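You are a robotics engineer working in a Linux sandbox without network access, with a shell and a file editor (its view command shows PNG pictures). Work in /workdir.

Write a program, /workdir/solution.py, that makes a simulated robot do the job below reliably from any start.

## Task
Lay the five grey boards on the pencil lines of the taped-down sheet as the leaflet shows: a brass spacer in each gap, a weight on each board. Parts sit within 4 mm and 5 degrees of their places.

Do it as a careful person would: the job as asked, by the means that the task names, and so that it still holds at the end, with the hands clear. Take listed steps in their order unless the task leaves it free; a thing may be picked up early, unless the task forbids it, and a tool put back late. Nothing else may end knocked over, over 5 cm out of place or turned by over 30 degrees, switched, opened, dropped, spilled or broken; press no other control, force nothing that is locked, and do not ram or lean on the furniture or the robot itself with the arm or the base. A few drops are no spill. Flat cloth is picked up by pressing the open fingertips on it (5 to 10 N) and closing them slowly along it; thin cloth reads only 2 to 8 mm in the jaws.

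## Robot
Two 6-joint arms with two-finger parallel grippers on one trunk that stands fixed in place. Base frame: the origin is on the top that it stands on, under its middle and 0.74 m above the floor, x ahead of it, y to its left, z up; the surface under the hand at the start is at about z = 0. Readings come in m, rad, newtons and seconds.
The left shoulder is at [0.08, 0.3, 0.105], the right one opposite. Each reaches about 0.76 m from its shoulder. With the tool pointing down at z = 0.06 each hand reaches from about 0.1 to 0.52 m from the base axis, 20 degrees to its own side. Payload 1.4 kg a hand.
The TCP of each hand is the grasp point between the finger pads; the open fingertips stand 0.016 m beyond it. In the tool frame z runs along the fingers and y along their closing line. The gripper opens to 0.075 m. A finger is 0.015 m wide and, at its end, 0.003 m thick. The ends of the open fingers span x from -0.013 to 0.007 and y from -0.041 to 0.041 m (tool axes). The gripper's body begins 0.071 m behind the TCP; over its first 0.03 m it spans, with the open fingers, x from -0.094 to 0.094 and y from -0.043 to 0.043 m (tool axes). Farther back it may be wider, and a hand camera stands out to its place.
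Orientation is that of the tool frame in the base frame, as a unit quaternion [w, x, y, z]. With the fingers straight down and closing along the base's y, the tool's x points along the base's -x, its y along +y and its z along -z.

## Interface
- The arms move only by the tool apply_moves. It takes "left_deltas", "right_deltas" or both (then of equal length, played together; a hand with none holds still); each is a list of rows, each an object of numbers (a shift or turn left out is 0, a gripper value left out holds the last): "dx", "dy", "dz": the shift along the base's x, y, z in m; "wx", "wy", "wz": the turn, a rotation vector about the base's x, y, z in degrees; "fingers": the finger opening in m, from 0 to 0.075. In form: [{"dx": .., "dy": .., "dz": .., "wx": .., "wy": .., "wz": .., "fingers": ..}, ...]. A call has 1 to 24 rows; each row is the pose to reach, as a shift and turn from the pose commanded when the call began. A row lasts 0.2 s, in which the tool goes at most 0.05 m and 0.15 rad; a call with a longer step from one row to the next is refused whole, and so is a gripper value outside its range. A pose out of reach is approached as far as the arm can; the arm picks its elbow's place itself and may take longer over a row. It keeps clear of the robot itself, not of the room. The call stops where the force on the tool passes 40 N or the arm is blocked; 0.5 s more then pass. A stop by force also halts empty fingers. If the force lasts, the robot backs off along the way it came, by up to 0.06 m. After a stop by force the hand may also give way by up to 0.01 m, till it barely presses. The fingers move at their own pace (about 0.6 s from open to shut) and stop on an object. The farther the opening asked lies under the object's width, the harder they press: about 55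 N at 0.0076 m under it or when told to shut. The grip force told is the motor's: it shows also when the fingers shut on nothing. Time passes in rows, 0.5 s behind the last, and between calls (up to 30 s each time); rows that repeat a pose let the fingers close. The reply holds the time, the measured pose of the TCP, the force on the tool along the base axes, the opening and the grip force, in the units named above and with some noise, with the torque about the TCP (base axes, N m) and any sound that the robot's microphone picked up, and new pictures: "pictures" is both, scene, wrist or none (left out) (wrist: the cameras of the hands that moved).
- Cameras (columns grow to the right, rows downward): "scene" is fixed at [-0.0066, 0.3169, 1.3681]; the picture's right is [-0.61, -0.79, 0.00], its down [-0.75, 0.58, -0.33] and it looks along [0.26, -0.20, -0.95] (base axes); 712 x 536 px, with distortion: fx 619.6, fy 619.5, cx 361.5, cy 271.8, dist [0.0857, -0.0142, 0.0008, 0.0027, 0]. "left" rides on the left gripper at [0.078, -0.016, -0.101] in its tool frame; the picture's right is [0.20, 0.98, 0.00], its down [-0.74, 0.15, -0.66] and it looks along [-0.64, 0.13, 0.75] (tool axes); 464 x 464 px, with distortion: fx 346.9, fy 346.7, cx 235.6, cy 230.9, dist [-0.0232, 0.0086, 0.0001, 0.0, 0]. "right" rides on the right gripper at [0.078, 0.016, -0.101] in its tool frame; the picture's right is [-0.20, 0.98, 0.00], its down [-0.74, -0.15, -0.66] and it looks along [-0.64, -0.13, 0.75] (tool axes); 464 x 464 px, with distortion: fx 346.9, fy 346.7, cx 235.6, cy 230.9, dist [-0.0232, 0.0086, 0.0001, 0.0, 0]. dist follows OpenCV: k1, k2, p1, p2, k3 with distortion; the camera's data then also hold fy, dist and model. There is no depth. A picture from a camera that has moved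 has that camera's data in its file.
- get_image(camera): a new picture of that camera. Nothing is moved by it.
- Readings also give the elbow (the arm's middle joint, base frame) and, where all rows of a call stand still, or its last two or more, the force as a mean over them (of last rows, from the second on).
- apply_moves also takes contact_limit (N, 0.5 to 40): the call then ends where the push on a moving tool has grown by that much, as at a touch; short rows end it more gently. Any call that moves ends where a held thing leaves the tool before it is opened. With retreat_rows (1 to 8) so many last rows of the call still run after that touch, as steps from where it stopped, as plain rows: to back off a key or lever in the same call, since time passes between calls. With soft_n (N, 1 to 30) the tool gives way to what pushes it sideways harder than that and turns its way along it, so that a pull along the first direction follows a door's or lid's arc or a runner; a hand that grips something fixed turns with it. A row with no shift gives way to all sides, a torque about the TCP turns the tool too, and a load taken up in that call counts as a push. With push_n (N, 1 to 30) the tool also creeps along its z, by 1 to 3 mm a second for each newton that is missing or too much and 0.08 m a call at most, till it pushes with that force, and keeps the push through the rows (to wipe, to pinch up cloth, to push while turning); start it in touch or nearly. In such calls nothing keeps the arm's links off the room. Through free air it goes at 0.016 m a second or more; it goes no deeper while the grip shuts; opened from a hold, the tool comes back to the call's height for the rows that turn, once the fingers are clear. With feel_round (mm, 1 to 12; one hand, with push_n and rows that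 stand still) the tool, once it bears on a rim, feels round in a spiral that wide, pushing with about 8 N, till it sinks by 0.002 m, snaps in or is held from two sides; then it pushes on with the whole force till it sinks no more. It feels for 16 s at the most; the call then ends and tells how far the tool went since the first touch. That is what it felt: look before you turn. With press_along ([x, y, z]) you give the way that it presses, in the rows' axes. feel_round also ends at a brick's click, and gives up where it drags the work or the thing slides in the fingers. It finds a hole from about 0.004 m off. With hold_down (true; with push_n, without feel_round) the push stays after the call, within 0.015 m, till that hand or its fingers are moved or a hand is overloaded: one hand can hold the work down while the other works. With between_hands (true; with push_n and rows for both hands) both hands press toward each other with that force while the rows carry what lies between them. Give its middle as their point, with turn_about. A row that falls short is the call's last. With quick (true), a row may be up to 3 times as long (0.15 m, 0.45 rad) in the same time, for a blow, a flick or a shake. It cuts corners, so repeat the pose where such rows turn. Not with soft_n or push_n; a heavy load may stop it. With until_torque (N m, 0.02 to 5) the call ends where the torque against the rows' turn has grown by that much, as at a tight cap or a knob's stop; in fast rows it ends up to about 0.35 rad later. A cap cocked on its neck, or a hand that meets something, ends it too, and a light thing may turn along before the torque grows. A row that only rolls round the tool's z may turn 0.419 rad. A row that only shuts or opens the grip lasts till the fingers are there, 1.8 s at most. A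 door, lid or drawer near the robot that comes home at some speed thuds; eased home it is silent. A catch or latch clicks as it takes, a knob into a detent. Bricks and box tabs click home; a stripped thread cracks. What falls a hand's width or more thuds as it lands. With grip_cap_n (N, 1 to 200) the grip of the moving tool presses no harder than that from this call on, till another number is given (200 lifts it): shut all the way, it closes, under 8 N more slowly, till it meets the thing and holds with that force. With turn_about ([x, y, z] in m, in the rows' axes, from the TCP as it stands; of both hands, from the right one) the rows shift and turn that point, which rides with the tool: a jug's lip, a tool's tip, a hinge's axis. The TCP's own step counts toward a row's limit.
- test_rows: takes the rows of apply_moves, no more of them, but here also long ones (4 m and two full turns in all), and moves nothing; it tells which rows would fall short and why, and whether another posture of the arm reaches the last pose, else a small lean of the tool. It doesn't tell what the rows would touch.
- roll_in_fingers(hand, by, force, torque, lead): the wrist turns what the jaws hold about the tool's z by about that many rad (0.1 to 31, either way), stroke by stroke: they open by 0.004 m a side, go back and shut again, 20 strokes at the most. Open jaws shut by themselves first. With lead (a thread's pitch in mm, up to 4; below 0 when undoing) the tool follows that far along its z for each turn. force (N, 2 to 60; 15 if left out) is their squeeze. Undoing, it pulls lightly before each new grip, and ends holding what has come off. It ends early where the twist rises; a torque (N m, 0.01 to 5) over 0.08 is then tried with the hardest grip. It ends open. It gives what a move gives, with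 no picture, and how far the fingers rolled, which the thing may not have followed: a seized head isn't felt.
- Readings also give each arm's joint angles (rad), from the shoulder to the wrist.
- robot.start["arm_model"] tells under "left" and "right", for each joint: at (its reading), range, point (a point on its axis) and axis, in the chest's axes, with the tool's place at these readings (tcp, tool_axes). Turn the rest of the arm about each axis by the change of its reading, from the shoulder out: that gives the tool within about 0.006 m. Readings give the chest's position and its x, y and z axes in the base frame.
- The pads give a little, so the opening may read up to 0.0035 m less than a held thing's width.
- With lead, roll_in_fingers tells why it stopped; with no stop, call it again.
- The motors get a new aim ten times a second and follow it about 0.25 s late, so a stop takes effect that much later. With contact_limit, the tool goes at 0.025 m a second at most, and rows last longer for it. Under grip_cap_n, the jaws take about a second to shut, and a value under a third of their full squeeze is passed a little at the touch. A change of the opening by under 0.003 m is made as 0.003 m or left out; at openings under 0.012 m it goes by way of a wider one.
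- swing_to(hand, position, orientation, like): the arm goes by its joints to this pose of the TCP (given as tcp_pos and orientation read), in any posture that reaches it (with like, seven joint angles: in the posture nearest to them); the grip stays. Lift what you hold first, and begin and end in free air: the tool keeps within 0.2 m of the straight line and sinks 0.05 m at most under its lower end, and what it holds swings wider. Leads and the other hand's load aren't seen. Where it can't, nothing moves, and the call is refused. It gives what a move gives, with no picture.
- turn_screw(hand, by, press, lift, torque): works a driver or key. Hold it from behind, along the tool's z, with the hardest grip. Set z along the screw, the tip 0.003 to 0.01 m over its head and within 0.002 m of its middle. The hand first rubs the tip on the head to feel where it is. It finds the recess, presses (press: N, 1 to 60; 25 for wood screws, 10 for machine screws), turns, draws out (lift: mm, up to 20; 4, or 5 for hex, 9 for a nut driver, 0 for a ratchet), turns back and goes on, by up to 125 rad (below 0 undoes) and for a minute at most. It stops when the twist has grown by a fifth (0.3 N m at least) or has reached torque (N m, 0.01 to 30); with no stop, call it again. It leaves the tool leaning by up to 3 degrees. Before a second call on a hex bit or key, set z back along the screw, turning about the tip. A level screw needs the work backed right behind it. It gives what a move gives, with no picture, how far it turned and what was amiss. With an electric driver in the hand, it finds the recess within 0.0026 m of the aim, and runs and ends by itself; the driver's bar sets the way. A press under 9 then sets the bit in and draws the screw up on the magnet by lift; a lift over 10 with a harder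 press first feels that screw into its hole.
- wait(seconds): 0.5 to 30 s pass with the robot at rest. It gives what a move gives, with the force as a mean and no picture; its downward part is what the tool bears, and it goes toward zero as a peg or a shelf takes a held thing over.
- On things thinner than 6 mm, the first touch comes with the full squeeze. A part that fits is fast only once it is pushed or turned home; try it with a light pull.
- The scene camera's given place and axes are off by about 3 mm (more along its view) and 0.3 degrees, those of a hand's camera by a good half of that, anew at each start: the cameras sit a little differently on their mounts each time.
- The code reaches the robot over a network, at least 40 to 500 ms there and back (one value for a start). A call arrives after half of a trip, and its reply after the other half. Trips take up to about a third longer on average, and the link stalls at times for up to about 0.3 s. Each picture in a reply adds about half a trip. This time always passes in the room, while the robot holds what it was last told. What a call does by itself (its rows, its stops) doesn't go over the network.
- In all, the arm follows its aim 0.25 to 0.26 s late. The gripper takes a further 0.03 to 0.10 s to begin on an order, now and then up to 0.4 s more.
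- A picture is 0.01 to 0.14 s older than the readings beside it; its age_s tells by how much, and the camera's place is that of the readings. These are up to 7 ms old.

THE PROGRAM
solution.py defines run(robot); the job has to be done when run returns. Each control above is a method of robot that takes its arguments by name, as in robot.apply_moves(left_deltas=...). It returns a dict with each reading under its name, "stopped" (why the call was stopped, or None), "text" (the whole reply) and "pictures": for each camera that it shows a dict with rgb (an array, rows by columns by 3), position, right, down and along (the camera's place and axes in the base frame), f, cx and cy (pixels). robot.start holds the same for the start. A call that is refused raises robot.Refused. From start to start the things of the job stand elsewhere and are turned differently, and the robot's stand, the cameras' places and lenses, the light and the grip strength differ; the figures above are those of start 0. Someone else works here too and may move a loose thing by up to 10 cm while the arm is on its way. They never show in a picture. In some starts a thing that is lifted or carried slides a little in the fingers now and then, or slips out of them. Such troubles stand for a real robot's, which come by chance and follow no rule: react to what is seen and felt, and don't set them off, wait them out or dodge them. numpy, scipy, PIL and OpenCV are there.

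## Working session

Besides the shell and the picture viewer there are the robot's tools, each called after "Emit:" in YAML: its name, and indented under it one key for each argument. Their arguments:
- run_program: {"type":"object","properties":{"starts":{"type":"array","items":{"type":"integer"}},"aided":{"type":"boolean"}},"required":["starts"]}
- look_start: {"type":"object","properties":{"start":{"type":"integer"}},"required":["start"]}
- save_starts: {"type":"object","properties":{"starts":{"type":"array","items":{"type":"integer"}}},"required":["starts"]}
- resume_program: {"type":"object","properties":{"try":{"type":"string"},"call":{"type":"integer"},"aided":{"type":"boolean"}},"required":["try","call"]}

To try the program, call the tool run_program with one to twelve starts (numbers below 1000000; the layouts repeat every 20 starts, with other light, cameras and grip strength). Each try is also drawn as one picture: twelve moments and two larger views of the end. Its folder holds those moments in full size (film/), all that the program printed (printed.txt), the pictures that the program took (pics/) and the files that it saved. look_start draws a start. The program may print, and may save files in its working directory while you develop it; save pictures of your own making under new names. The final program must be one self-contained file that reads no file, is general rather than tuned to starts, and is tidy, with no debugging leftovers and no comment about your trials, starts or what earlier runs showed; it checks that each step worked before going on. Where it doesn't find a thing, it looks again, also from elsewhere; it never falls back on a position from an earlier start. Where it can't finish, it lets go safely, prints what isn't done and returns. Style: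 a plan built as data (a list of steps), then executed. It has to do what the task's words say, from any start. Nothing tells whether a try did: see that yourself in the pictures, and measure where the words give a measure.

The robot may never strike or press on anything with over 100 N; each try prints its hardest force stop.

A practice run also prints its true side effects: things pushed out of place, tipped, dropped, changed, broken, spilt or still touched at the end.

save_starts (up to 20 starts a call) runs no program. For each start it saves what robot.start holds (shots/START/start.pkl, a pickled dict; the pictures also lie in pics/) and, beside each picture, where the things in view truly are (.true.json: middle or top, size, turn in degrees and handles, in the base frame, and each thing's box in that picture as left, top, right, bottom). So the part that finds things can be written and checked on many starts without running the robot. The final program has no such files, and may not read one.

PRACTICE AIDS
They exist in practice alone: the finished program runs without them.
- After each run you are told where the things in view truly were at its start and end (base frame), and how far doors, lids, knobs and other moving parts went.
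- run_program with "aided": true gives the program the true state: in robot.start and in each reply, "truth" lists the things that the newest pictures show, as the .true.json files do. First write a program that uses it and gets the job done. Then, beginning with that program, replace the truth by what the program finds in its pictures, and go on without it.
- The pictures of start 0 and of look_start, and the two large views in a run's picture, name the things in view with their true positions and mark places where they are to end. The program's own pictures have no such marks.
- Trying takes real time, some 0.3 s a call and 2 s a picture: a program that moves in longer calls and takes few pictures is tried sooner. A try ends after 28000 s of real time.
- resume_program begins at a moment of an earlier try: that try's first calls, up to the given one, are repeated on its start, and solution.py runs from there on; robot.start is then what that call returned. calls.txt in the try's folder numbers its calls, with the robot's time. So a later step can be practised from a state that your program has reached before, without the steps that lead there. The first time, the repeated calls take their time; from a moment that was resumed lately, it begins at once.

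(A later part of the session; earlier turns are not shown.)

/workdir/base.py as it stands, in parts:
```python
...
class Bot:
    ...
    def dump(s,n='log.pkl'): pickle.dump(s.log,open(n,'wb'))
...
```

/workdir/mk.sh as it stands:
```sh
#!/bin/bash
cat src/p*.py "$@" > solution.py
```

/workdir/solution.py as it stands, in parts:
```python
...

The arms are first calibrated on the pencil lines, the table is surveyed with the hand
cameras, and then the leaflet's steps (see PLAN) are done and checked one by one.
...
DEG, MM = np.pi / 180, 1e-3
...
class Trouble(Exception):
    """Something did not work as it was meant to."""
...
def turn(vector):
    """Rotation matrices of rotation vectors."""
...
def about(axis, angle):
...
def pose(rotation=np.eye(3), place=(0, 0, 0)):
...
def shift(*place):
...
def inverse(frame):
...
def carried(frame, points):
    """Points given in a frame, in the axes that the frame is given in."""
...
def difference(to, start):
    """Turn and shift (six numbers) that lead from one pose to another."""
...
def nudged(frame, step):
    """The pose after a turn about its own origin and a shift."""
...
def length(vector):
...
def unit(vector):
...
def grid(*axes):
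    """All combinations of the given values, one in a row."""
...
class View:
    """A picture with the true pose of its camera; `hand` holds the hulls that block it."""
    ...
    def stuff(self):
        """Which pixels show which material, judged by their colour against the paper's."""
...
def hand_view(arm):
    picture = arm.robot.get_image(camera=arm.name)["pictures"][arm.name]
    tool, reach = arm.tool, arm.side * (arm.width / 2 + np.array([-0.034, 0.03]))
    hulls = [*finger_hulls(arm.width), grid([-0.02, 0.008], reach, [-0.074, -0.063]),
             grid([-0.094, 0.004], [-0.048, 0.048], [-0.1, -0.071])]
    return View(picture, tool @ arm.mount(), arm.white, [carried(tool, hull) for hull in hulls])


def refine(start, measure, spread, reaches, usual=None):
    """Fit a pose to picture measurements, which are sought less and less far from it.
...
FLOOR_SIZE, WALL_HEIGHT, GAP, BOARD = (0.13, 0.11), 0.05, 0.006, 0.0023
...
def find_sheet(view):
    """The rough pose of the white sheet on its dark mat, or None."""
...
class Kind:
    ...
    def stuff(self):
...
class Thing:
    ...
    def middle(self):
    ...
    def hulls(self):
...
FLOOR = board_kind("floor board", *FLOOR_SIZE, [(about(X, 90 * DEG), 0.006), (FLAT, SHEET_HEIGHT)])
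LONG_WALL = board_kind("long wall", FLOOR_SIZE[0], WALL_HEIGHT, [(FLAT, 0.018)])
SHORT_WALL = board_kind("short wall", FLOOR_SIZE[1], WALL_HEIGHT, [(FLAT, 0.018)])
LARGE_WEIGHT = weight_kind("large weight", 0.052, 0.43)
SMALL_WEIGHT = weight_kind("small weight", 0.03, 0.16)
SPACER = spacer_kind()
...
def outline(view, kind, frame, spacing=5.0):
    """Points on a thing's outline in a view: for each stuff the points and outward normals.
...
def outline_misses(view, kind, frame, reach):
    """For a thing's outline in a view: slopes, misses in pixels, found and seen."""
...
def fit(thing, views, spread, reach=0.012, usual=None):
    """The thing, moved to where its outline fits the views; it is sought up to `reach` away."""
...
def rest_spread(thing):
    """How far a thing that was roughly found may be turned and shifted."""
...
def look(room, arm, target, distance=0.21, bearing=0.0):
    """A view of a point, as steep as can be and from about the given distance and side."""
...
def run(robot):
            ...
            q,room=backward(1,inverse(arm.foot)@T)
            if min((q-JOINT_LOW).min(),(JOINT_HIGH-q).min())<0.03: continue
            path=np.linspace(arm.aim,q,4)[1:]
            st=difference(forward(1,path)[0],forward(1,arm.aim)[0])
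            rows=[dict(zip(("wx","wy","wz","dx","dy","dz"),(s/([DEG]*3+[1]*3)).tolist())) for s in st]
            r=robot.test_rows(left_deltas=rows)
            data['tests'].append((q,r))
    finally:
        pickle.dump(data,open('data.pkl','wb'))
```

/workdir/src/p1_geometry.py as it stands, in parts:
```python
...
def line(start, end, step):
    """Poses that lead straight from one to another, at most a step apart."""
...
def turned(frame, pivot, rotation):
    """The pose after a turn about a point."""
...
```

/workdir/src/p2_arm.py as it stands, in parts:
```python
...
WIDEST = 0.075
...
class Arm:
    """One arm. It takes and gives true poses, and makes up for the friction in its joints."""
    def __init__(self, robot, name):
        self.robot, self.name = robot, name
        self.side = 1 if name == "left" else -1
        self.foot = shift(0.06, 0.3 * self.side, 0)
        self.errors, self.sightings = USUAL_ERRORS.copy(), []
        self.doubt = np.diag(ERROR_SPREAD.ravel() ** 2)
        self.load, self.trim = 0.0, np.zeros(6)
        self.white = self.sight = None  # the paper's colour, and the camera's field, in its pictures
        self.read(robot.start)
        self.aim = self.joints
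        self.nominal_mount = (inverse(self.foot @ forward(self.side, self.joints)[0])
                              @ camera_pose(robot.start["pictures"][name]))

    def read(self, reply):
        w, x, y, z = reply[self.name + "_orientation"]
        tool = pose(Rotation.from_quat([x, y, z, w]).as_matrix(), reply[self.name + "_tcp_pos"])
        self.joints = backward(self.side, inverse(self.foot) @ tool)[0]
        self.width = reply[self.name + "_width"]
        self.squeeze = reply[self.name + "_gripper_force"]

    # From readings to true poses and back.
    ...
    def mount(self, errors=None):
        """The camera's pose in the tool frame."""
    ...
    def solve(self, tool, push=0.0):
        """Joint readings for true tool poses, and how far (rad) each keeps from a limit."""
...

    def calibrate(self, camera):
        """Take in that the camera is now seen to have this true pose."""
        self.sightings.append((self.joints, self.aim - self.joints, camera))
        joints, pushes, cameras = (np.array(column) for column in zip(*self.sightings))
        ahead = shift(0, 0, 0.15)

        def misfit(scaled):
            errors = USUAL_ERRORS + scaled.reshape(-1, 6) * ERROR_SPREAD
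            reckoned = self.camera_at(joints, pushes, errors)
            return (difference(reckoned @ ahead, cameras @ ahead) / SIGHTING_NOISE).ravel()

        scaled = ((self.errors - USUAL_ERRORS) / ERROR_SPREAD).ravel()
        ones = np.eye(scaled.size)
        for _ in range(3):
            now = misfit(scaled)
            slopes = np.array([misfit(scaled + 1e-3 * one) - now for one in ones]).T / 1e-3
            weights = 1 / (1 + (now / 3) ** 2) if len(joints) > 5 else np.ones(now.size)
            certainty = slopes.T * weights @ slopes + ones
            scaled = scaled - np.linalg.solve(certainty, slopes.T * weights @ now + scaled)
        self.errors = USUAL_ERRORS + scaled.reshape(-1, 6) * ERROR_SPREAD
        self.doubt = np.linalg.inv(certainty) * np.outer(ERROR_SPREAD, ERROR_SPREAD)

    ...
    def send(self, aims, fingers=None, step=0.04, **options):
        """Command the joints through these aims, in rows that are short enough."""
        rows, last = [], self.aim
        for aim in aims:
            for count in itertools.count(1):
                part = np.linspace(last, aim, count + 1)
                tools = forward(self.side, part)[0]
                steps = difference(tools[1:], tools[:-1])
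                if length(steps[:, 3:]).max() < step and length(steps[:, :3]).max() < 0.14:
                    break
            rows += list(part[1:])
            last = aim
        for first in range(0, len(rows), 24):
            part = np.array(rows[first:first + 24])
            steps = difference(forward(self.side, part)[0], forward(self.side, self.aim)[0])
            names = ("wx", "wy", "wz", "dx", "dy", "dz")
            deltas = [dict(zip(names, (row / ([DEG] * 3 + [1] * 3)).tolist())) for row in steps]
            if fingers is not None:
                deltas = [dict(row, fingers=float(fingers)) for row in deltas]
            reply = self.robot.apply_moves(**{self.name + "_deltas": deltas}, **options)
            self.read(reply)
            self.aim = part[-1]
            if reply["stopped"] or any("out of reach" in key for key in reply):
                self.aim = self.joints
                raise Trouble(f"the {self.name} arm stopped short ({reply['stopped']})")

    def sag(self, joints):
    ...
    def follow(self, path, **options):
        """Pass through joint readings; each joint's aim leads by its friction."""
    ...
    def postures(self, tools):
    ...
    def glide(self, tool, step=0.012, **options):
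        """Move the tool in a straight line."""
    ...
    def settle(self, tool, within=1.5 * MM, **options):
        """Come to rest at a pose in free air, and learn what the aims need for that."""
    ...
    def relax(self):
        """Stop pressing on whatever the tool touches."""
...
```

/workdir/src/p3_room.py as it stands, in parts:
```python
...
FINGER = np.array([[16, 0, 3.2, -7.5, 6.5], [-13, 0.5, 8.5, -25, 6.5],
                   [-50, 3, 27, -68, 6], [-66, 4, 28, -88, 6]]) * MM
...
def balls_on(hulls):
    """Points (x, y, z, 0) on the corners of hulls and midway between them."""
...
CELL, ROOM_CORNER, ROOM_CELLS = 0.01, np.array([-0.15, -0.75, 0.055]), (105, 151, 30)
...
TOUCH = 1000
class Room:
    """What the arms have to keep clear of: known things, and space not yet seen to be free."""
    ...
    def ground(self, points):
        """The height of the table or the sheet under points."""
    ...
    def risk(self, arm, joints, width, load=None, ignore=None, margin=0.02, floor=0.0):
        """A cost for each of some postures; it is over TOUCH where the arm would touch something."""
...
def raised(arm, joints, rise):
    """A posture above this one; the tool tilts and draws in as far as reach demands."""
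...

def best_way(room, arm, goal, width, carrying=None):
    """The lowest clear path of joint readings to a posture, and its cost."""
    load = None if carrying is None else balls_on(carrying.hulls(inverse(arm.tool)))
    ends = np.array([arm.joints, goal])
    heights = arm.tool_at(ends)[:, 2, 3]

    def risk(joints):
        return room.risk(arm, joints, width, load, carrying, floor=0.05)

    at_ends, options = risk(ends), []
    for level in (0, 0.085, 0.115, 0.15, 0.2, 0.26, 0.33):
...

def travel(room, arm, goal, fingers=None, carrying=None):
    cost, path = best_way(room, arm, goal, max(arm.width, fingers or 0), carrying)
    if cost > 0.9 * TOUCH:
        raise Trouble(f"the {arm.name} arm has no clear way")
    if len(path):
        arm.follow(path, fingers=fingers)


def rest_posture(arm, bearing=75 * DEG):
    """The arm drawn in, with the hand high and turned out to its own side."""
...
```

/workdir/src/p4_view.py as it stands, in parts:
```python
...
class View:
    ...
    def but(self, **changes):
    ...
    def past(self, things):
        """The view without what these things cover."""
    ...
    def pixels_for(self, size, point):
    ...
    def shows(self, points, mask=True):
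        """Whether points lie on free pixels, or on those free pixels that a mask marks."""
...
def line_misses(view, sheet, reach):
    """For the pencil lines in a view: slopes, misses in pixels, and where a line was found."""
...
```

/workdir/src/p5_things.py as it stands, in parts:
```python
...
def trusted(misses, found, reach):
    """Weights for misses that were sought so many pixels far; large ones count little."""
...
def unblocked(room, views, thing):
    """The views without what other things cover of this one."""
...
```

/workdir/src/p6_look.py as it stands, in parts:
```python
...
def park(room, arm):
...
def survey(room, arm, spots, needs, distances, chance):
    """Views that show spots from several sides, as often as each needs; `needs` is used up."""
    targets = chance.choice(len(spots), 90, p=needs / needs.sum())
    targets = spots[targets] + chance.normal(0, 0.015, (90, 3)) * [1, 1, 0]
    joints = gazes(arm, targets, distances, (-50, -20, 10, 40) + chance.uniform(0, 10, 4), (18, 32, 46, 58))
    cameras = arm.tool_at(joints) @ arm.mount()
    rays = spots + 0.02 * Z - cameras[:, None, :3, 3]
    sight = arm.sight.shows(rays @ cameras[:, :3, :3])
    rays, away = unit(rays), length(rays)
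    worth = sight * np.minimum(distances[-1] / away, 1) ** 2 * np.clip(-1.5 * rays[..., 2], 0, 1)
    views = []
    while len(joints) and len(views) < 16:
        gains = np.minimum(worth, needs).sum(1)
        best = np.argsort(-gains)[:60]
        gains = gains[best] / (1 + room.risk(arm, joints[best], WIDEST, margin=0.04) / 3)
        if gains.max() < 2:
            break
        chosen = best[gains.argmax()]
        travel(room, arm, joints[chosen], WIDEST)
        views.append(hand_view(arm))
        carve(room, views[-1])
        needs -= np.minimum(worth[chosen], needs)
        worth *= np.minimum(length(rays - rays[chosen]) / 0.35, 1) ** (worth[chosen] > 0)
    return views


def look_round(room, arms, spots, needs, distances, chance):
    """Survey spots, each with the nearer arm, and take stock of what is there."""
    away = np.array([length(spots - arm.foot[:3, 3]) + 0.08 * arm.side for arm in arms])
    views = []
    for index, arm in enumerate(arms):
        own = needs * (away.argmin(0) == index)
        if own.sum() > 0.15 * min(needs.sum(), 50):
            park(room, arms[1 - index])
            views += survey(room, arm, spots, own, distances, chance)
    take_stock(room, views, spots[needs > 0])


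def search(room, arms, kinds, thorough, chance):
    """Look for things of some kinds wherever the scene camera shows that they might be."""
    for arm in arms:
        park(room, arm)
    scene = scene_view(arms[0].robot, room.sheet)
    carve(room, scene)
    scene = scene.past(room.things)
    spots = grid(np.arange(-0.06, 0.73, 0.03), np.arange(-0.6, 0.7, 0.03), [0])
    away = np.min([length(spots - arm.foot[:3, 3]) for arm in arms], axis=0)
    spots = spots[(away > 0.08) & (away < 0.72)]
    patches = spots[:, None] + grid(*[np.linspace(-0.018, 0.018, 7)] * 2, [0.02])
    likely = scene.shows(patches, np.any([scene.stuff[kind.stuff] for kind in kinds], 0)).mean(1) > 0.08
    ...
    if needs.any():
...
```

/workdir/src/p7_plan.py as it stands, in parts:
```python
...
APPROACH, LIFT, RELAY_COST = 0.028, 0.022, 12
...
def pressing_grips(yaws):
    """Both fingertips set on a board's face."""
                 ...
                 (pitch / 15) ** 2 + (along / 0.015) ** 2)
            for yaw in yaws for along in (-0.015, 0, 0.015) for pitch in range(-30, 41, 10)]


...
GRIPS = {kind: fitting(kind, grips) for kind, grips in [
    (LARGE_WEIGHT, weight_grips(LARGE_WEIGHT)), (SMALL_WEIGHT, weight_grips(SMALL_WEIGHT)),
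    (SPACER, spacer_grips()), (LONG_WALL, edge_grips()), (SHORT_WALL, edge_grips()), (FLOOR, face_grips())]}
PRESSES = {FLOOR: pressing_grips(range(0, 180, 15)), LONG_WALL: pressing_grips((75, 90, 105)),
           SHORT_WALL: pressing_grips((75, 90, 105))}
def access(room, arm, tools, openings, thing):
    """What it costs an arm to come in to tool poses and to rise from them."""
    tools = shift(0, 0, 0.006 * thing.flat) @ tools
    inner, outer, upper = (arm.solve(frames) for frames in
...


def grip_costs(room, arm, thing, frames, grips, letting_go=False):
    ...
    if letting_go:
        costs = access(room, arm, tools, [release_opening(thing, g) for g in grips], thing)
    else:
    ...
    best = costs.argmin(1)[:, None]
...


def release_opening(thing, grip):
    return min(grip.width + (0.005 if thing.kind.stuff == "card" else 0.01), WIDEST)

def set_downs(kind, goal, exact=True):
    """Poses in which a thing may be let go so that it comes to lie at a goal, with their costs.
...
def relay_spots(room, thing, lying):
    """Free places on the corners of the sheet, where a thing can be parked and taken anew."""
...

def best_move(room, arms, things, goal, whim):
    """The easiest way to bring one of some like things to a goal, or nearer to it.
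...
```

```bash
cd /workdir && python3 - <<'EOF'
s=open('src/p2_arm.py').read()
s=s.replace('''        self.load, self.trim = 0.0, np.zeros(6)
''','''        self.trim = np.zeros(6)
        self.holding = self.held = None  # a thing, and its pose in the tool frame
''')
s=s.replace('''        self.read(robot.start)
        self.aim = self.joints
''','''        self.read(robot.start)
''')
s=s.replace('''    def read(self, reply):
''','''    def read(self, reply, aim=None):
''')
s=s.replace('''        self.width = reply[self.name + "_width"]
        self.squeeze = reply[self.name + "_gripper_force"]
''','''        self.aim, self.width = self.joints if aim is None else aim, reply[self.name + "_width"]
        if self.holding:
            self.holding.pose = self.tool @ self.held

    @property
    def load(self):
        return self.holding.kind.mass if self.holding else 0.0
''')
s=s.replace('''            self.read(reply)
            self.aim = part[-1]
            if reply["stopped"] or any("out of reach" in key for key in reply):
                self.aim = self.joints
                raise Trouble(f"the {self.name} arm stopped short ({reply['stopped']})")
''','''            stopped = reply["stopped"] or next((key for key in reply if "out of reach" in key), None)
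            self.read(reply, None if stopped else part[-1])
            if stopped:
                raise Trouble(f"the {self.name} arm stopped short ({stopped})")
''')
open('src/p2_arm.py','w').write(s)
s=open('src/p3_room.py').read()
s=s.replace('''def best_way(room, arm, goal, width, carrying=None):''','''def best_way(room, arm, goal, width):''')
s=s.replace("load = None if carrying is None else balls_on(carrying.hulls(inverse(arm.tool)))","load = balls_on(arm.holding.hulls(inverse(arm.tool))) if arm.holding else None")
s=s.replace("load, carrying, floor=0.05","load, arm.holding, floor=0.05")
s=s.replace('''def travel(room, arm, goal, fingers=None, carrying=None):
    cost, path = best_way(room, arm, goal, max(arm.width, fingers or 0), carrying)''','''def travel(room, arm, goal, fingers=None):
    cost, path = best_way(room, arm, goal, max(arm.width, fingers or 0))''')
open('src/p3_room.py','w').write(s)
s=open('src/p6_look.py').read()
s=s.replace('''    spots = spots[(away > 0.08) & (away < 0.72)]
''','''    spots = spots[(away > 0.08) & (away < 0.72) & ~scene.shows(spots, ~table_top(scene))]
''')
s=s.replace('''def search(''','''def table_top(view):
    """The pixels within the table's outline."""
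    labels = ndimage.label(ndimage.binary_opening(view.stuff["table"], iterations=3))[0]
    sizes = np.bincount(labels.ravel())
    points = np.argwhere((sizes[labels] > 0.05 * sizes[1:].max()) & (labels > 0))[:, ::-1]
    top = cv2.fillConvexPoly(np.zeros(labels.shape, np.uint8), cv2.convexHull(points.astype(np.int32)), 1)
    return cv2.erode(top, np.ones((9, 9))) > 0


def search(''')
s=s.replace("(-50, -20, 10, 40) + chance.uniform(0, 10, 4)","(-45, -20, 5, 30) + chance.uniform(0, 15, 4)")
s+='''def sight(room, arm):
    """A view from the hand, and the pose that takes true places to those the arm reckons with.

    Over the sheet, the pencil lines and the laid boards tell where the camera truly is.
    """
    view = hand_view(arm)
    if not room.ground(arm.tool[:3, 3]) and not view.shows(room.sheet[:3, 3]):
        return view.but(doubt=0.7 * MM), np.eye(4)
    bare = view.past(room.things)
    boards = [(thing, *unblocked(room, [view], thing)) for thing in room.things if thing.laid and thing.flat]

    def measure(sheet, radius):
        pixels = max(view.pixels_for(radius, arm.tool[:3, 3]), 2.0)
        parts = [line_misses(bare, sheet, round(pixels))]
        for board, own in boards:
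            frame = sheet @ inverse(room.sheet) @ board.pose
            slopes, misses, found, _ = outline_misses(own, board.kind, frame, round(pixels))
            slopes[:, :3] += np.cross(frame[:3, 3] - sheet[:3, 3], slopes[:, 3:])
            parts.append((slopes, misses, found))
        slopes, misses, found = (np.concatenate(column) for column in zip(*parts))
        return slopes, misses, trusted(misses, found, pixels)

    radii = np.array([3.5, 3, 2, 1.5, 0, 0, 0]) * MM
    drift = refine(room.sheet, measure, [0.3 * DEG] * 3 + [1.5 * MM] * 3, radii)[0] @ inverse(room.sheet)
    return view.but(camera=inverse(drift) @ view.camera, doubt=0.25 * MM), drift


def vantages(room, arm, thing, tool):
    """Two postures that show a thing well from different sides; the second is near a tool pose."""
    back, tilt, swing = grid((0.03, 0.055, 0.08, 0.11), np.arange(-24, 37, 12) * DEG,
                             np.arange(-24, 25, 12) * DEG).T
    out = unit((thing.middle - arm.foot[:3, 3]) * [1, 1, 0])
    rotations = turn(np.outer(tilt, np.cross(out, Z)) + np.outer(swing, out))
    tools = turned(tool @ shift(np.outer(-back, Z)), tool[:3, 3], rotations)
    joints, slack = arm.solve(tools)
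    cameras = tools @ arm.mount()
    rays = unit(thing.middle - cameras[:, :3, 3])
    shown = arm.sight.shows(carried(inverse(cameras), balls_on(thing.hulls())[:, :3])).mean(1)
    facing = np.abs(rays @ thing.pose[:3, 2]) if thing.kind.stuff == "card" else 1
    costs = (room.risk(arm, joints, WIDEST) + TOUCH * (slack < 0.04) + 15 * (1 - shown)
             + 40 * np.maximum(0.45 - facing, 0) + 50 * back + 6 * np.hypot(tilt, swing))
    near = costs.argmin()
    far = (costs - 40 * back + 40 * np.maximum(0.3 - length(rays - rays[near]), 0)).argmin()
    return joints[[far, near]]


def locate(room, arm, thing, tool, reach=0.015):
    """Measure a thing closely from near a tool pose; gives the drift of the last look."""
    views, thing.laid = [], False
    for joints in vantages(room, arm, thing, tool):
        travel(room, arm, joints, WIDEST)
        view, drift = sight(room, arm)
        views.append(view)
    views[-1].doubt = 0.1 * MM
    frame, borne = fit(thing, unblocked(room, views, thing), rest_spread(thing.kind), reach)
    if borne < 0.5:
        raise Trouble(f"the {thing.kind.name} is not where it was thought to be")
    thing.pose = frame
    return drift


'''
open('src/p6_look.py','w').write(s)
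EOF
cat > src/p8_handle.py <<'EOF'
# ---------------------------------------------------------------- handling things

SQUEEZE = {LARGE_WEIGHT: 40, SMALL_WEIGHT: 30, SPACER: 30, FLOOR: 20, LONG_WALL: 10, SHORT_WALL: 10}
PRESS = 4.5 * MM  # the arm gives by about a millimetre for each newton


def fingertips(tool, width):
    """The corners of the two fingertips."""
    return carried(tool, grid(FINGER[0, 3:], [-width / 2 - FINGER[0, 2], width / 2 + FINGER[0, 2]], FINGER[0, :1]))


def above_ground(room, tool, width, least):
    """The tool pose, raised as far as needed to keep the fingertips so high over the ground."""
    tips = fingertips(tool, width)
    return shift(0, 0, max((room.ground(tips) + least - tips[:, 2]).max(), 0)) @ tool


def come_in(room, arm, tool, opening, aim):
    """Bring the open fingers in along a tool pose, and end with an aim at or below it."""
    travel(room, arm, arm.postures(tool @ shift(0, 0, -APPROACH)), opening)
    arm.settle(tool @ shift(0, 0, -0.014), 2.5 * MM)
    arm.ease(line(arm.tool, aim, 0.003), shake=1.3, rest=4)
    if length(difference(tool, arm.tool)[3:]) > 0.007:
        raise Trouble(f"the {arm.name} fingers met something")


def pick(room, move):
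    arm, thing, grip = move.arm, move.thing, move.grip
    grasp = inverse(thing.pose) @ move.tool
    tool = locate(room, arm, thing, move.tool) @ thing.pose @ grasp
    drift = tool @ inverse(thing.pose @ grasp)
    come_in(room, arm, above_ground(room, tool, grip.opening, 0), grip.opening,
            above_ground(room, tool, grip.opening, -2 * MM))
    held = inverse(arm.tool) @ drift @ thing.pose
    arm.grip(0, grip_cap_n=SQUEEZE[thing.kind])
    if not 0.5 * grip.width - 0.004 < arm.width < 1.4 * grip.width + 0.004:
        raise Trouble(f"the fingers did not get hold of the {thing.kind.name}")
    arm.holding, arm.held = thing, shift(0, (inverse(grasp) - held)[1, 3], 0) @ held
    arm.ease(line(arm.tool, shift(0, 0, LIFT) @ arm.tool, 0.004), shake=1.0, rest=0)


def check_hold(room, arm, view, drift, chance):
    """Measure how the thing sits in the fingers; it may have slid."""
    thing, view = arm.holding, view.but(camera=drift @ view.camera, doubt=0.05 * MM)
    spread = np.array([2 * DEG] * 3 + [2 * MM] * 3)
    frame, borne = fit(thing, [view], spread, 0.005)
    for _ in range(20 * (borne < 0.6)):
        slid = nudged(arm.tool, chance.normal(0, [0.2] * 3 + [0.004] * 3)) @ arm.held
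        other, better = fit(Thing(thing.kind, slid), [view], 5 * spread, 0.01)
        if better > borne + 0.05:
            frame, borne = other, better
    if borne < 0.35:
        raise Trouble(f"the {thing.kind.name} does not show in the fingers")
    arm.held, thing.pose = inverse(arm.tool) @ frame, frame


def release_pose(room, arm, goal, exact):
    """The best tool pose in which to let go of the held thing."""
    thing = arm.holding
    frames, extra = set_downs(thing.kind, goal, exact)
    tools = frames[:, None] @ thing.kind.symmetries @ inverse(arm.held)
    costs = access(room, arm, tools, release_opening(thing.kind, arm.width), thing) + extra[:, None]
    costs += 2 * length(difference(tools, arm.tool)[..., :3]) / (1 + 20 * length(goal[:3, 3] - thing.middle))
    if costs.min() == np.inf:
        raise Trouble(f"the {thing.kind.name} cannot be set down as it is held")
    return tools[np.unravel_index(costs.argmin(), costs.shape)]


def put(room, arm, goal, exact, chance):
    """Set the held thing down and withdraw; gives the tool pose in which it was let go."""
    thing, drift = arm.holding, np.eye(4)
    travel(room, arm, raised(arm, arm.postures(release_pose(room, arm, goal, exact)), 0.035))
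    if thing.kind is not FLOOR:
        view, drift = sight(room, arm)
        check_hold(room, arm, view, drift, chance)
    tool = release_pose(room, arm, goal, exact)
    if length(difference(tool, arm.tool)[:3]) > 15 * DEG:
        travel(room, arm, raised(arm, arm.postures(tool), 0.035))
    aim = tool @ arm.held
    arm.settle(shift(0, 0, 0.009) @ drift @ above_ground(room, tool, arm.width, 0))
    if thing.kind is not FLOOR:
        view, drift = sight(room, arm)
        check_hold(room, arm, view, drift, chance)
        tool = release_pose(room, arm, goal, exact)
    tool = drift @ above_ground(room, shift(0, 0, -1.5 * MM) @ tool, arm.width, 0.5 * MM)
    over = shift(0, 0, arm.tool[2, 3] - tool[2, 3]) @ tool
    arm.ease([over, over, *line(over, tool, 0.0015)], shake=1.3, rest=5)
    let_go(room, arm)
    thing.pose = goal if exact else inverse(drift) @ thing.pose
    return tool


def let_go(room, arm):
    thing, arm.holding = arm.holding, None
    arm.relax()
    if thing.kind is FLOOR and abs(arm.tool[2, 1]) > 0.5:
        slip_out(room, arm)
    else:
        arm.grip(release_opening(thing.kind, arm.width + 0.001))
        arm.glide(arm.tool @ shift(0, 0, -APPROACH), 0.006)


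def slip_out(room, arm):
    """Lower the floor board's near edge on the lower finger, and draw that out from under it."""
    tool = arm.tool
    arm.glide(above_ground(room, tool, WIDEST, 2 * MM), fingers=WIDEST)
    arm.grip(WIDEST)
    tips = fingertips(tool, WIDEST)
    tip, ahead = tips[tips[:, 2].argmin()], unit(tool[:3, 2] * [1, 1, 0])
    pitched = turned(tool, tip, about(np.cross(Z, ahead), np.array([20, 14, 8, 0]) * DEG))
    pitched = pitched[np.argmax(arm.solve(shift(0, 0, 0.02) @ pitched)[1] > 0.03)]
    pitched = above_ground(room, shift(0, 0, -0.02) @ pitched, WIDEST, 2 * MM)
    arm.glide(pitched)
    arm.glide(shift(-0.03 * ahead) @ pitched, 0.008)
    arm.glide(shift(-0.035 * ahead + 0.025 * Z) @ pitched)


def nearest_like(thing, goal):
    """Of the poses that look the same as the thing's, the one nearest to a goal."""
    frames = thing.pose @ thing.kind.symmetries
    return frames[length(difference(frames, goal)[:, :3]).argmin()]


def best_press(room, arms, thing, goal, whim):
    """The arm and the grip with which a flat board is best slid to a goal."""
    grips = PRESSES[thing.kind]
    tools = np.array([thing.pose, goal])[:, None] @ [grip.tool for grip in grips]
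    costs = np.array([access(room, arm, tools, grips[0].opening, thing).sum(0) for arm in arms])
    costs += [grip.cost for grip in grips] + whim(len(grips))
    if costs.min() == np.inf:
        raise Trouble(f"the {thing.kind.name} cannot be slid")
    arm, grip = np.unravel_index(costs.argmin(), costs.shape)
    return arms[arm], grips[grip]


def slide(room, arm, thing, grip, goal):
    """Slide a board to a goal under both fingertips; gives the tool pose at the end."""
    tool = locate(room, arm, thing, thing.pose @ grip.tool) @ thing.pose @ grip.tool
    drift = tool @ inverse(thing.pose @ grip.tool)
    come_in(room, arm, tool, grip.opening, shift(0, 0, -PRESS) @ tool)
    way = difference(drift @ goal, drift @ thing.pose) * [0, 0, 1, 1, 1, 0]
    move = nudged(drift @ thing.pose, way) @ inverse(drift @ thing.pose)
    target, last, aim = move @ arm.tool, shift(0, 0, -PRESS) @ tool, shift(0, 0, -PRESS) @ move @ tool
    for _ in range(6):
        arm.ease(line(last, aim, 0.003), shake=1.3, rest=5)
        rest = difference(target, arm.tool) * [0, 0, 1, 1, 1, 0]
        if length(rest[3:]) + 0.05 * abs(rest[2]) < 0.8 * MM:
            break
        last, aim = aim, nudged(aim, 0.9 * rest)
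    arm.relax()
    arm.glide(arm.tool @ shift(0, 0, -APPROACH), 0.006)
    thing.pose = goal
    return target


EOF
python3 - <<'EOF'
s=open('/workdir/src/p8_handle.py').read()
s=s.replace("    aim = tool @ arm.held\n","")
s=s.replace('''    tool = locate(room, arm, thing, move.tool) @ thing.pose @ grasp
    drift = tool @ inverse(thing.pose @ grasp)
''','''    drift = locate(room, arm, thing, move.tool)
    tool = drift @ thing.pose @ grasp
''')
s=s.replace('''    tool = locate(room, arm, thing, thing.pose @ grip.tool) @ thing.pose @ grip.tool
    drift = tool @ inverse(thing.pose @ grip.tool)
''','''    drift = locate(room, arm, thing, thing.pose @ grip.tool)
    tool = drift @ thing.pose @ grip.tool
''')
open('/workdir/src/p8_handle.py','w').write(s)
s=open('/workdir/src/p7_plan.py').read()
s=s.replace('''def release_opening(thing, grip):
    return min(grip.width + (0.005 if thing.kind.stuff == "card" else 0.01), WIDEST)''','''def release_opening(kind, width):
    return min(width + (0.005 if kind.stuff == "card" else 0.01), WIDEST)''').replace("release_opening(thing, g) for","release_opening(thing.kind, g.width) for")
s=s.replace("pressing_grips(range(0, 180, 15))","pressing_grips(range(0, 360, 15))").replace("for yaw in yaws for along in (-0.015, 0, 0.015)","for yaw in yaws for along in (-0.015, 0, 0.015)").replace("(75, 90, 105)","(-105, -90, -75, 75, 90, 105)")
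s=s.replace("tools = shift(0, 0, 0.006 * thing.flat) @ tools","tools = shift(0, 0, 0.006 * (thing.kind.stuff == \"card\")) @ tools")
open('/workdir/src/p7_plan.py','w').write(s)
EOF
cat > src/p9_job.py <<'EOF'
# ---------------------------------------------------------------- the job

@dataclass(frozen=True)
class Step:
    """One part to be laid: in the middle, or on the side of the sheet that `side` points to."""
    kind: Kind
    side: tuple = (0, 0)

    def __str__(self):
        return f"{self.kind.name} ({SIDES[self.side]})"


FAR, NEAR, LEFT, RIGHT = (1, 0), (-1, 0), (0, 1), (0, -1)
SIDES = {(0, 0): "middle", FAR: "far side", NEAR: "near side", LEFT: "left side", RIGHT: "right side"}

PLAN = [
    Step(FLOOR),
    Step(LARGE_WEIGHT),
    Step(LONG_WALL, RIGHT), Step(LONG_WALL, LEFT),
    Step(SHORT_WALL, FAR), Step(SHORT_WALL, NEAR),
    Step(SPACER, FAR), Step(SPACER, LEFT), Step(SPACER, RIGHT), Step(SPACER, NEAR),
    Step(SMALL_WEIGHT, FAR), Step(SMALL_WEIGHT, LEFT), Step(SMALL_WEIGHT, RIGHT), Step(SMALL_WEIGHT, NEAR),
]

TRIES = 10
EASE = 1.6 * MM  # the gaps are left this much wider than drawn, so that the spacers drop in


class Job:
    def __init__(self, robot):
        self.robot, self.chance = robot, np.random.default_rng(0)
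        self.arms = [Arm(robot, name) for name in ("left", "right")]
        self.room, self.arm, self.parts = None, None, {}

    def prepare(self):
        """Find the sheet, calibrate both arms on it and survey the table."""
        for arm in self.arms:
            arm.follow([raised(arm, arm.joints, 0.03), raised(arm, arm.joints, 0.11), rest_posture(arm)])
        sheet = find_sheet(scene_view(self.robot))
        if sheet is None:
            raise Trouble("the sheet was not found")
        self.room = Room(sheet, self.arms)
        for arm in self.arms:
            calibrate(self.room, self.take(arm))
        search(self.room, self.arms, GRIPS, True, self.chance)

    def take(self, arm):
        """Make this the working arm; the other one gets out of its way."""
        for other in self.arms:
            if other is not arm:
                park(self.room, other)
        self.arm = arm
        return arm

    # Where the parts belong.

    def place(self, step):
        """A step's place on the sheet; its y axis points away from the middle."""
        half = np.abs(step.side) @ FLOOR_SIZE / 2
        out, height = {FLOOR: (0, BOARD / 2), LARGE_WEIGHT: (0, BOARD), SPACER: (half + GAP / 2, BOARD - 0.002),
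                       SMALL_WEIGHT: (half + GAP + 0.028, BOARD)}.get(step.kind, (half + GAP + WALL_HEIGHT / 2, BOARD / 2))
        return self.room.sheet @ pose(about(Z, np.arctan2(-step.side[0], step.side[1]))) @ shift(0, out, height)

    def gap(self, side):
        """Where the floor's edge and the wall's edge pass the two ends of a spacer's place."""
        place, edges = self.place(Step(SPACER, side)), []
        for step in (PLAN[0], Step(LONG_WALL if side[1] else SHORT_WALL, side)):
            drawn = self.place(step)
            moved = nearest_like(self.parts[step], drawn) @ inverse(drawn) if step in self.parts else np.eye(4)
            ends = grid([-0.035, 0.035], [GAP / 2 * (1 if edges else -1)], [0])
            edges.append(carried(inverse(place) @ moved @ place, ends)[:, 1])
        return np.array(edges)

    def goal(self, step):
        """A step's place, suited to where the boards before it have come to lie."""
        place = self.place(step)
        if step.kind in (LONG_WALL, SHORT_WALL):
            return place @ shift(0, np.clip(self.gap(step.side)[0].mean() + GAP / 2 + EASE, 0, 2.2 * MM), 0)
        if step.kind is SPACER:
            left, right = self.gap(step.side).mean(0)
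            return place @ pose(about(Z, (right - left) / 0.07), [0, (left + right) / 2, 0])
        return place

    def fault(self, step):
        """How far a part is from lying well; under 1 it is good, and over 2 it will not do."""
        thing, goal = self.parts[step], self.goal(step)
        off = difference(inverse(goal) @ nearest_like(thing, goal), np.eye(4))
        tilt, yaw, (along, out, up) = length(off[:2]) / DEG, abs(off[2]) / DEG, np.abs(off[3:]) / MM
        if step.kind is FLOOR:
            return max(np.hypot(along, out) / 1.3, yaw / 0.9)
        if step.kind is SPACER:
            return max(along / 2.2, out / 1.8, yaw / 3, tilt / 4, up / 1.2)
        if step.kind.stuff == "card":
            return max(along / 2, (out + 0.6 * yaw) / 1.4, tilt / 2)
        return max(np.hypot(along, out) / 2.2, tilt / 5)

    # Doing a step.

    def lay(self, step):
        """Work at a step until its part lies well; tells whether it does."""
        for attempt in range(TRIES):
            if step in self.parts and self.fault(step) < 1 + 0.12 * attempt:
                self.parts[step].laid = True
                return True
            try:
                self.advance(step, lambda count: self.chance.uniform(0, 3 * attempt, count))
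            except Trouble as trouble:
                print(f"{step}: {trouble}")
                self.recover(step)
        return False

    def advance(self, step, whim):
        """Bring a part to its place or nearer to it, and measure where it then lies."""
        room, goal, thing = self.room, self.goal(step), self.parts.get(step)
        if thing and thing.flat and room.ground(thing.middle):
            thing.pose = nearest_like(thing, goal)
            arm, grip = best_press(room, self.arms, thing, goal, whim)
            self.focus = thing
            tool = slide(room, self.take(arm), thing, grip, goal)
        else:
            move = best_move(room, self.arms, [thing] if thing else self.loose(step.kind), goal, whim)
            thing, arm = move.thing, self.take(move.arm)
            self.focus = thing
            self.parts.pop(step, None)
            pick(room, move)
            tool = put(room, arm, move.goal, move.final, self.chance)
            if not move.final:
                return
        self.parts[step] = thing
        locate(room, arm, thing, tool, 0.03 if thing.kind is FLOOR else 0.008)

    def loose(self, kind):
        """The things of a kind that are not yet used; they are sought if none is known."""
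        for thorough in (False, True, None):
            things = [thing for thing in self.room.things
                      if thing.kind is kind and thing not in self.parts.values()]
            if things:
                return things
            if thorough is not None:
                search(self.room, self.arms, [kind], thorough, self.chance)
        raise Trouble(f"no {kind.name} was found")

    def recover(self, step):
        """After trouble: get the hand free, and look what has become of the thing in hand."""
        room, arm, thing = self.room, self.arm, self.focus
        if arm.holding:
            arm.grip(0)
            if arm.width > 0.006:
                put(room, arm, relay_spots(room, thing, 0)[0] if thing.kind.stuff != "card" else self.goal(step), False, self.chance)
            arm.holding = None
        arm.grip(min(arm.width + 0.01, WIDEST))
        arm.follow([raised(arm, arm.joints, 0.04)])
        spots = thing.middle * [1, 1, 0] + grid(*[np.linspace(-0.12, 0.12, 9)] * 2, [0])
        needs = 1.8 * (length(spots - thing.middle * [1, 1, 0]) < 0.125)
        look_round(room, self.arms, spots, needs, (0.22, 0.28), self.chance)
        self.parts = {step: thing for step, thing in self.parts.items() if thing in room.things}


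def run(robot):
    job = Job(robot)
    job.prepare()
    for step in PLAN:
        if not job.lay(step):
            print(f"Not done: {step} and all after it.")
            break
    for arm in job.arms:
        park(job.room, arm)
EOF
cat > dev_log.py <<'EOF'


import pickle, time, traceback
LOG=[]; EV=[]; STATE={}
def note(*a):
    EV.append(' '.join(str(x) for x in a)); open('events.txt','a').write('%5d %6.0f '%(STATE['robot'].n,STATE['robot'].t)+EV[-1]+'\n')
class Spy:
    def __init__(s,r): s.r=r; s.start=r.start; s.n=0; s.t=0; s.truth=None
    def __getattr__(s,k):
        if k.startswith('__'): raise AttributeError(k)
        f=getattr(s.r,k)
        def g(**kw):
            r=f(**kw); s.n+=1; s.t=r.get('t',s.t) or s.t
            if k=='get_image': s.truth=r.get('truth')
            if r.get('stopped'): note('STOP',r['text'][:300].replace('\n',' | '))
            for key in r:
                if 'sound' in key or 'heard' in key: note('SOUND',r[key])
            s.last=r
            return r
        return g
    def __reduce__(s): return (int,())
def keep(v,arm=None):
    job=STATE.get('job'); v.index=len(LOG)
    LOG.append(dict(tag=STATE.get('tag'),picture=dict(v.picture,rgb=cv2.imencode('.png',v.picture['rgb'])[1]),camera=v.camera,hand=v.hand_hulls,name=arm.name if arm else 'scene',white=None if arm is None else arm.white,
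      joints=None if arm is None else arm.joints,aim=None if arm is None else arm.aim,tool=None if arm is None else arm.tool,width=None if arm is None else arm.width,truth=STATE['robot'].truth,call=STATE['robot'].n,
      things=[(t.kind.name,t.pose.copy(),t.laid,arm is not None and t is arm.holding) for t in job.room.things] if job and job.room else []))
_vi=View.__init__
def _init(s,picture,camera,white=None,hand=(),doubt=2*MM): _vi(s,picture,camera,white,hand,doubt); s.hand_hulls=hand
View.__init__=_init
_hv=hand_view
def hand_view(arm):
    v=_hv(arm); keep(v,arm); return v
_sv=scene_view
def scene_view(robot,sheet=None):
    v=_sv(robot,sheet); keep(v); return v
def f1(v,k=1e3): return '['+' '.join('%.1f'%(x*k) for x in v)+']'
def wrap(name,after=None,tag=True):
    f=globals()[name]
    def g(*a,**k):
        old=STATE.get('tag')
        if tag: STATE['tag']=name
        try: r=f(*a,**k)
        finally: STATE['tag']=old
        if after: after(r,*a,**k)
        return r
    globals()[name]=g
def _fit(r,thing,views,spread,reach=0.012):
    if STATE.get('tag') in('locate','put') and reach!=0.01:
        d=difference(r[0],thing.pose); note('  fit',STATE['tag'],thing.kind.name,[v.index for v in views],'%.2f'%r[1],f1(d[3:]),f1(d[:3],1/DEG))
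    STATE.setdefault('fits',[]).append((STATE.get('tag'),thing.kind.name,[v.index for v in views],thing.pose,r[0],r[1])) if STATE.get('tag') in('locate','put') else 0
wrap('fit',_fit,False)
def _sight(r,room,arm):
    LOG[-1]['drift']=r[1]
wrap('sight',_sight,False)
wrap('calibrate',lambda r,room,arm:note('calibrated',arm.name,len(LOG)))
wrap('look_round',lambda r,room,*a:note('stock',len(LOG),' '.join(sorted(t.kind.name[0]+t.kind.name.split()[-1][:2] for t in room.things))))
wrap('best_move',lambda m,*a:note('MOVE',m.thing.kind.name,f1(m.thing.middle),m.arm.name,'cost %.0f'%m.cost,'tilt %.0f'%(np.arccos(min(1,-m.tool[2,2]))/DEG),'w',m.grip.width,'final' if m.final else 'relay'))
wrap('locate'); wrap('put',lambda r,room,arm,*a:note('  put')); wrap('pick',lambda r,room,m:note('  picked, width',m.arm.width)); wrap('slide',lambda r,room,arm,*a:note('  slid',arm.name))
_ease=Arm.ease
def ease(s,tools,shake=1.8,rest=8,**o):
    _ease(s,tools,shake,rest,**o); STATE.setdefault('ease',[]).append((s.name,STATE.get('tag'),s.load,shake,rest,tools[-1],s.tool,s.postures(tools[-1]),s.joints,s.aim,s.trim.copy(),STATE['robot'].n))
Arm.ease=ease
_adv=Job.advance
def checkpoint(job):
    STATE.setdefault('points',{})[STATE['robot'].n]=pickle.dumps(dict(sheet=job.room.sheet,full=np.packbits(job.room.full),things=[(t.kind.name,t.pose,t.laid) for t in job.room.things],
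        parts={PLAN.index(k):job.room.things.index(t) for k,t in job.parts.items()},
        arms=[{k:v for k,v in a.__dict__.items() if k not in('robot','sight','holding')} for a in job.arms],sights=[(dict(a.sight.picture,rgb=None),np.packbits(a.sight.free)) for a in job.arms]))
def advance(s,step,whim):
    checkpoint(s); note('ADVANCE',step); _adv(s,step,whim)
    if step in s.parts:
        g=s.goal(step); d=difference(inverse(g)@nearest_like(s.parts[step],g),np.eye(4)); note('  => fault %.2f'%s.fault(step),f1(d[3:]),f1(d[:3],1/DEG))
Job.advance=advance
_print=print
def print(*a): note('PRINT',*a)
_ji=Job.__init__
def _jinit(s,robot): _ji(s,robot); STATE['job']=s
Job.__init__=_jinit
def restore(job,blob):
    d=pickle.loads(blob); KK={k.name:k for k in GRIPS}
    for a,e,(p,free) in zip(job.arms,d['arms'],d['sights']):
        a.__dict__.update(e); a.sight=View(dict(p,rgb=np.zeros((464,464,3),np.uint8)),np.eye(4)); a.sight.free=np.unpackbits(free)[:464*464].reshape(464,464)>0
    job.room=Room(d['sheet'],job.arms); job.room.full=np.unpackbits(d['full'])[:job.room.full.size].reshape(ROOM_CELLS)>0
    job.room.things=[Thing(KK[n],p,l) for n,p,l in d['things']]; job.parts={PLAN[k]:job.room.things[i] for k,i in d['parts'].items()}
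RESUME=None; UPTO=None
_run=run
def run(robot):
    spy=STATE['robot']=Spy(robot)
    if UPTO: del PLAN[UPTO:]
    if RESUME:
        import base64; Job.prepare=lambda s:restore(s,base64.b64decode(RESUME[1])); spy.n=RESUME[0]
        if not spy.start.get('pictures') or 'left' not in spy.start['pictures'] or 'right' not in spy.start['pictures']:
            fake=dict(right=[1,0,0],down=[0,1,0],along=[0,0,1],position=[0,0,0]); spy.start=dict(spy.start,pictures=dict(left=fake,right=fake))
    try: _run(spy)
    except Exception: note('CRASH',traceback.format_exc()[-1500:]); _print('crash')
    finally:
        job=STATE['job']; note('END',len(LOG),'views')
        data=dict(views=LOG,fits=STATE.get('fits'),ease=STATE.get('ease'),points=STATE.get('points'),sheet=job.room.sheet if job.room else None,things=[(t.kind.name,t.pose,t.laid) for t in job.room.things] if job.room else [])
        for a in job.arms: data[a.name]=dict(errors=a.errors,sightings=a.sightings,mount=a.nominal_mount,white=a.white)
        pickle.dump(data,open('data.pkl','wb'))
EOF
echo "UPTO=4; TRIES=4" > dev_x.py; ./mk.sh dev_log.py dev_x.py; python3 -c "
import runpy; runpy.run_path('solution.py')" && python3 -m pyflakes solution.py 2>/dev/null | head
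```

```text
(no output)
```

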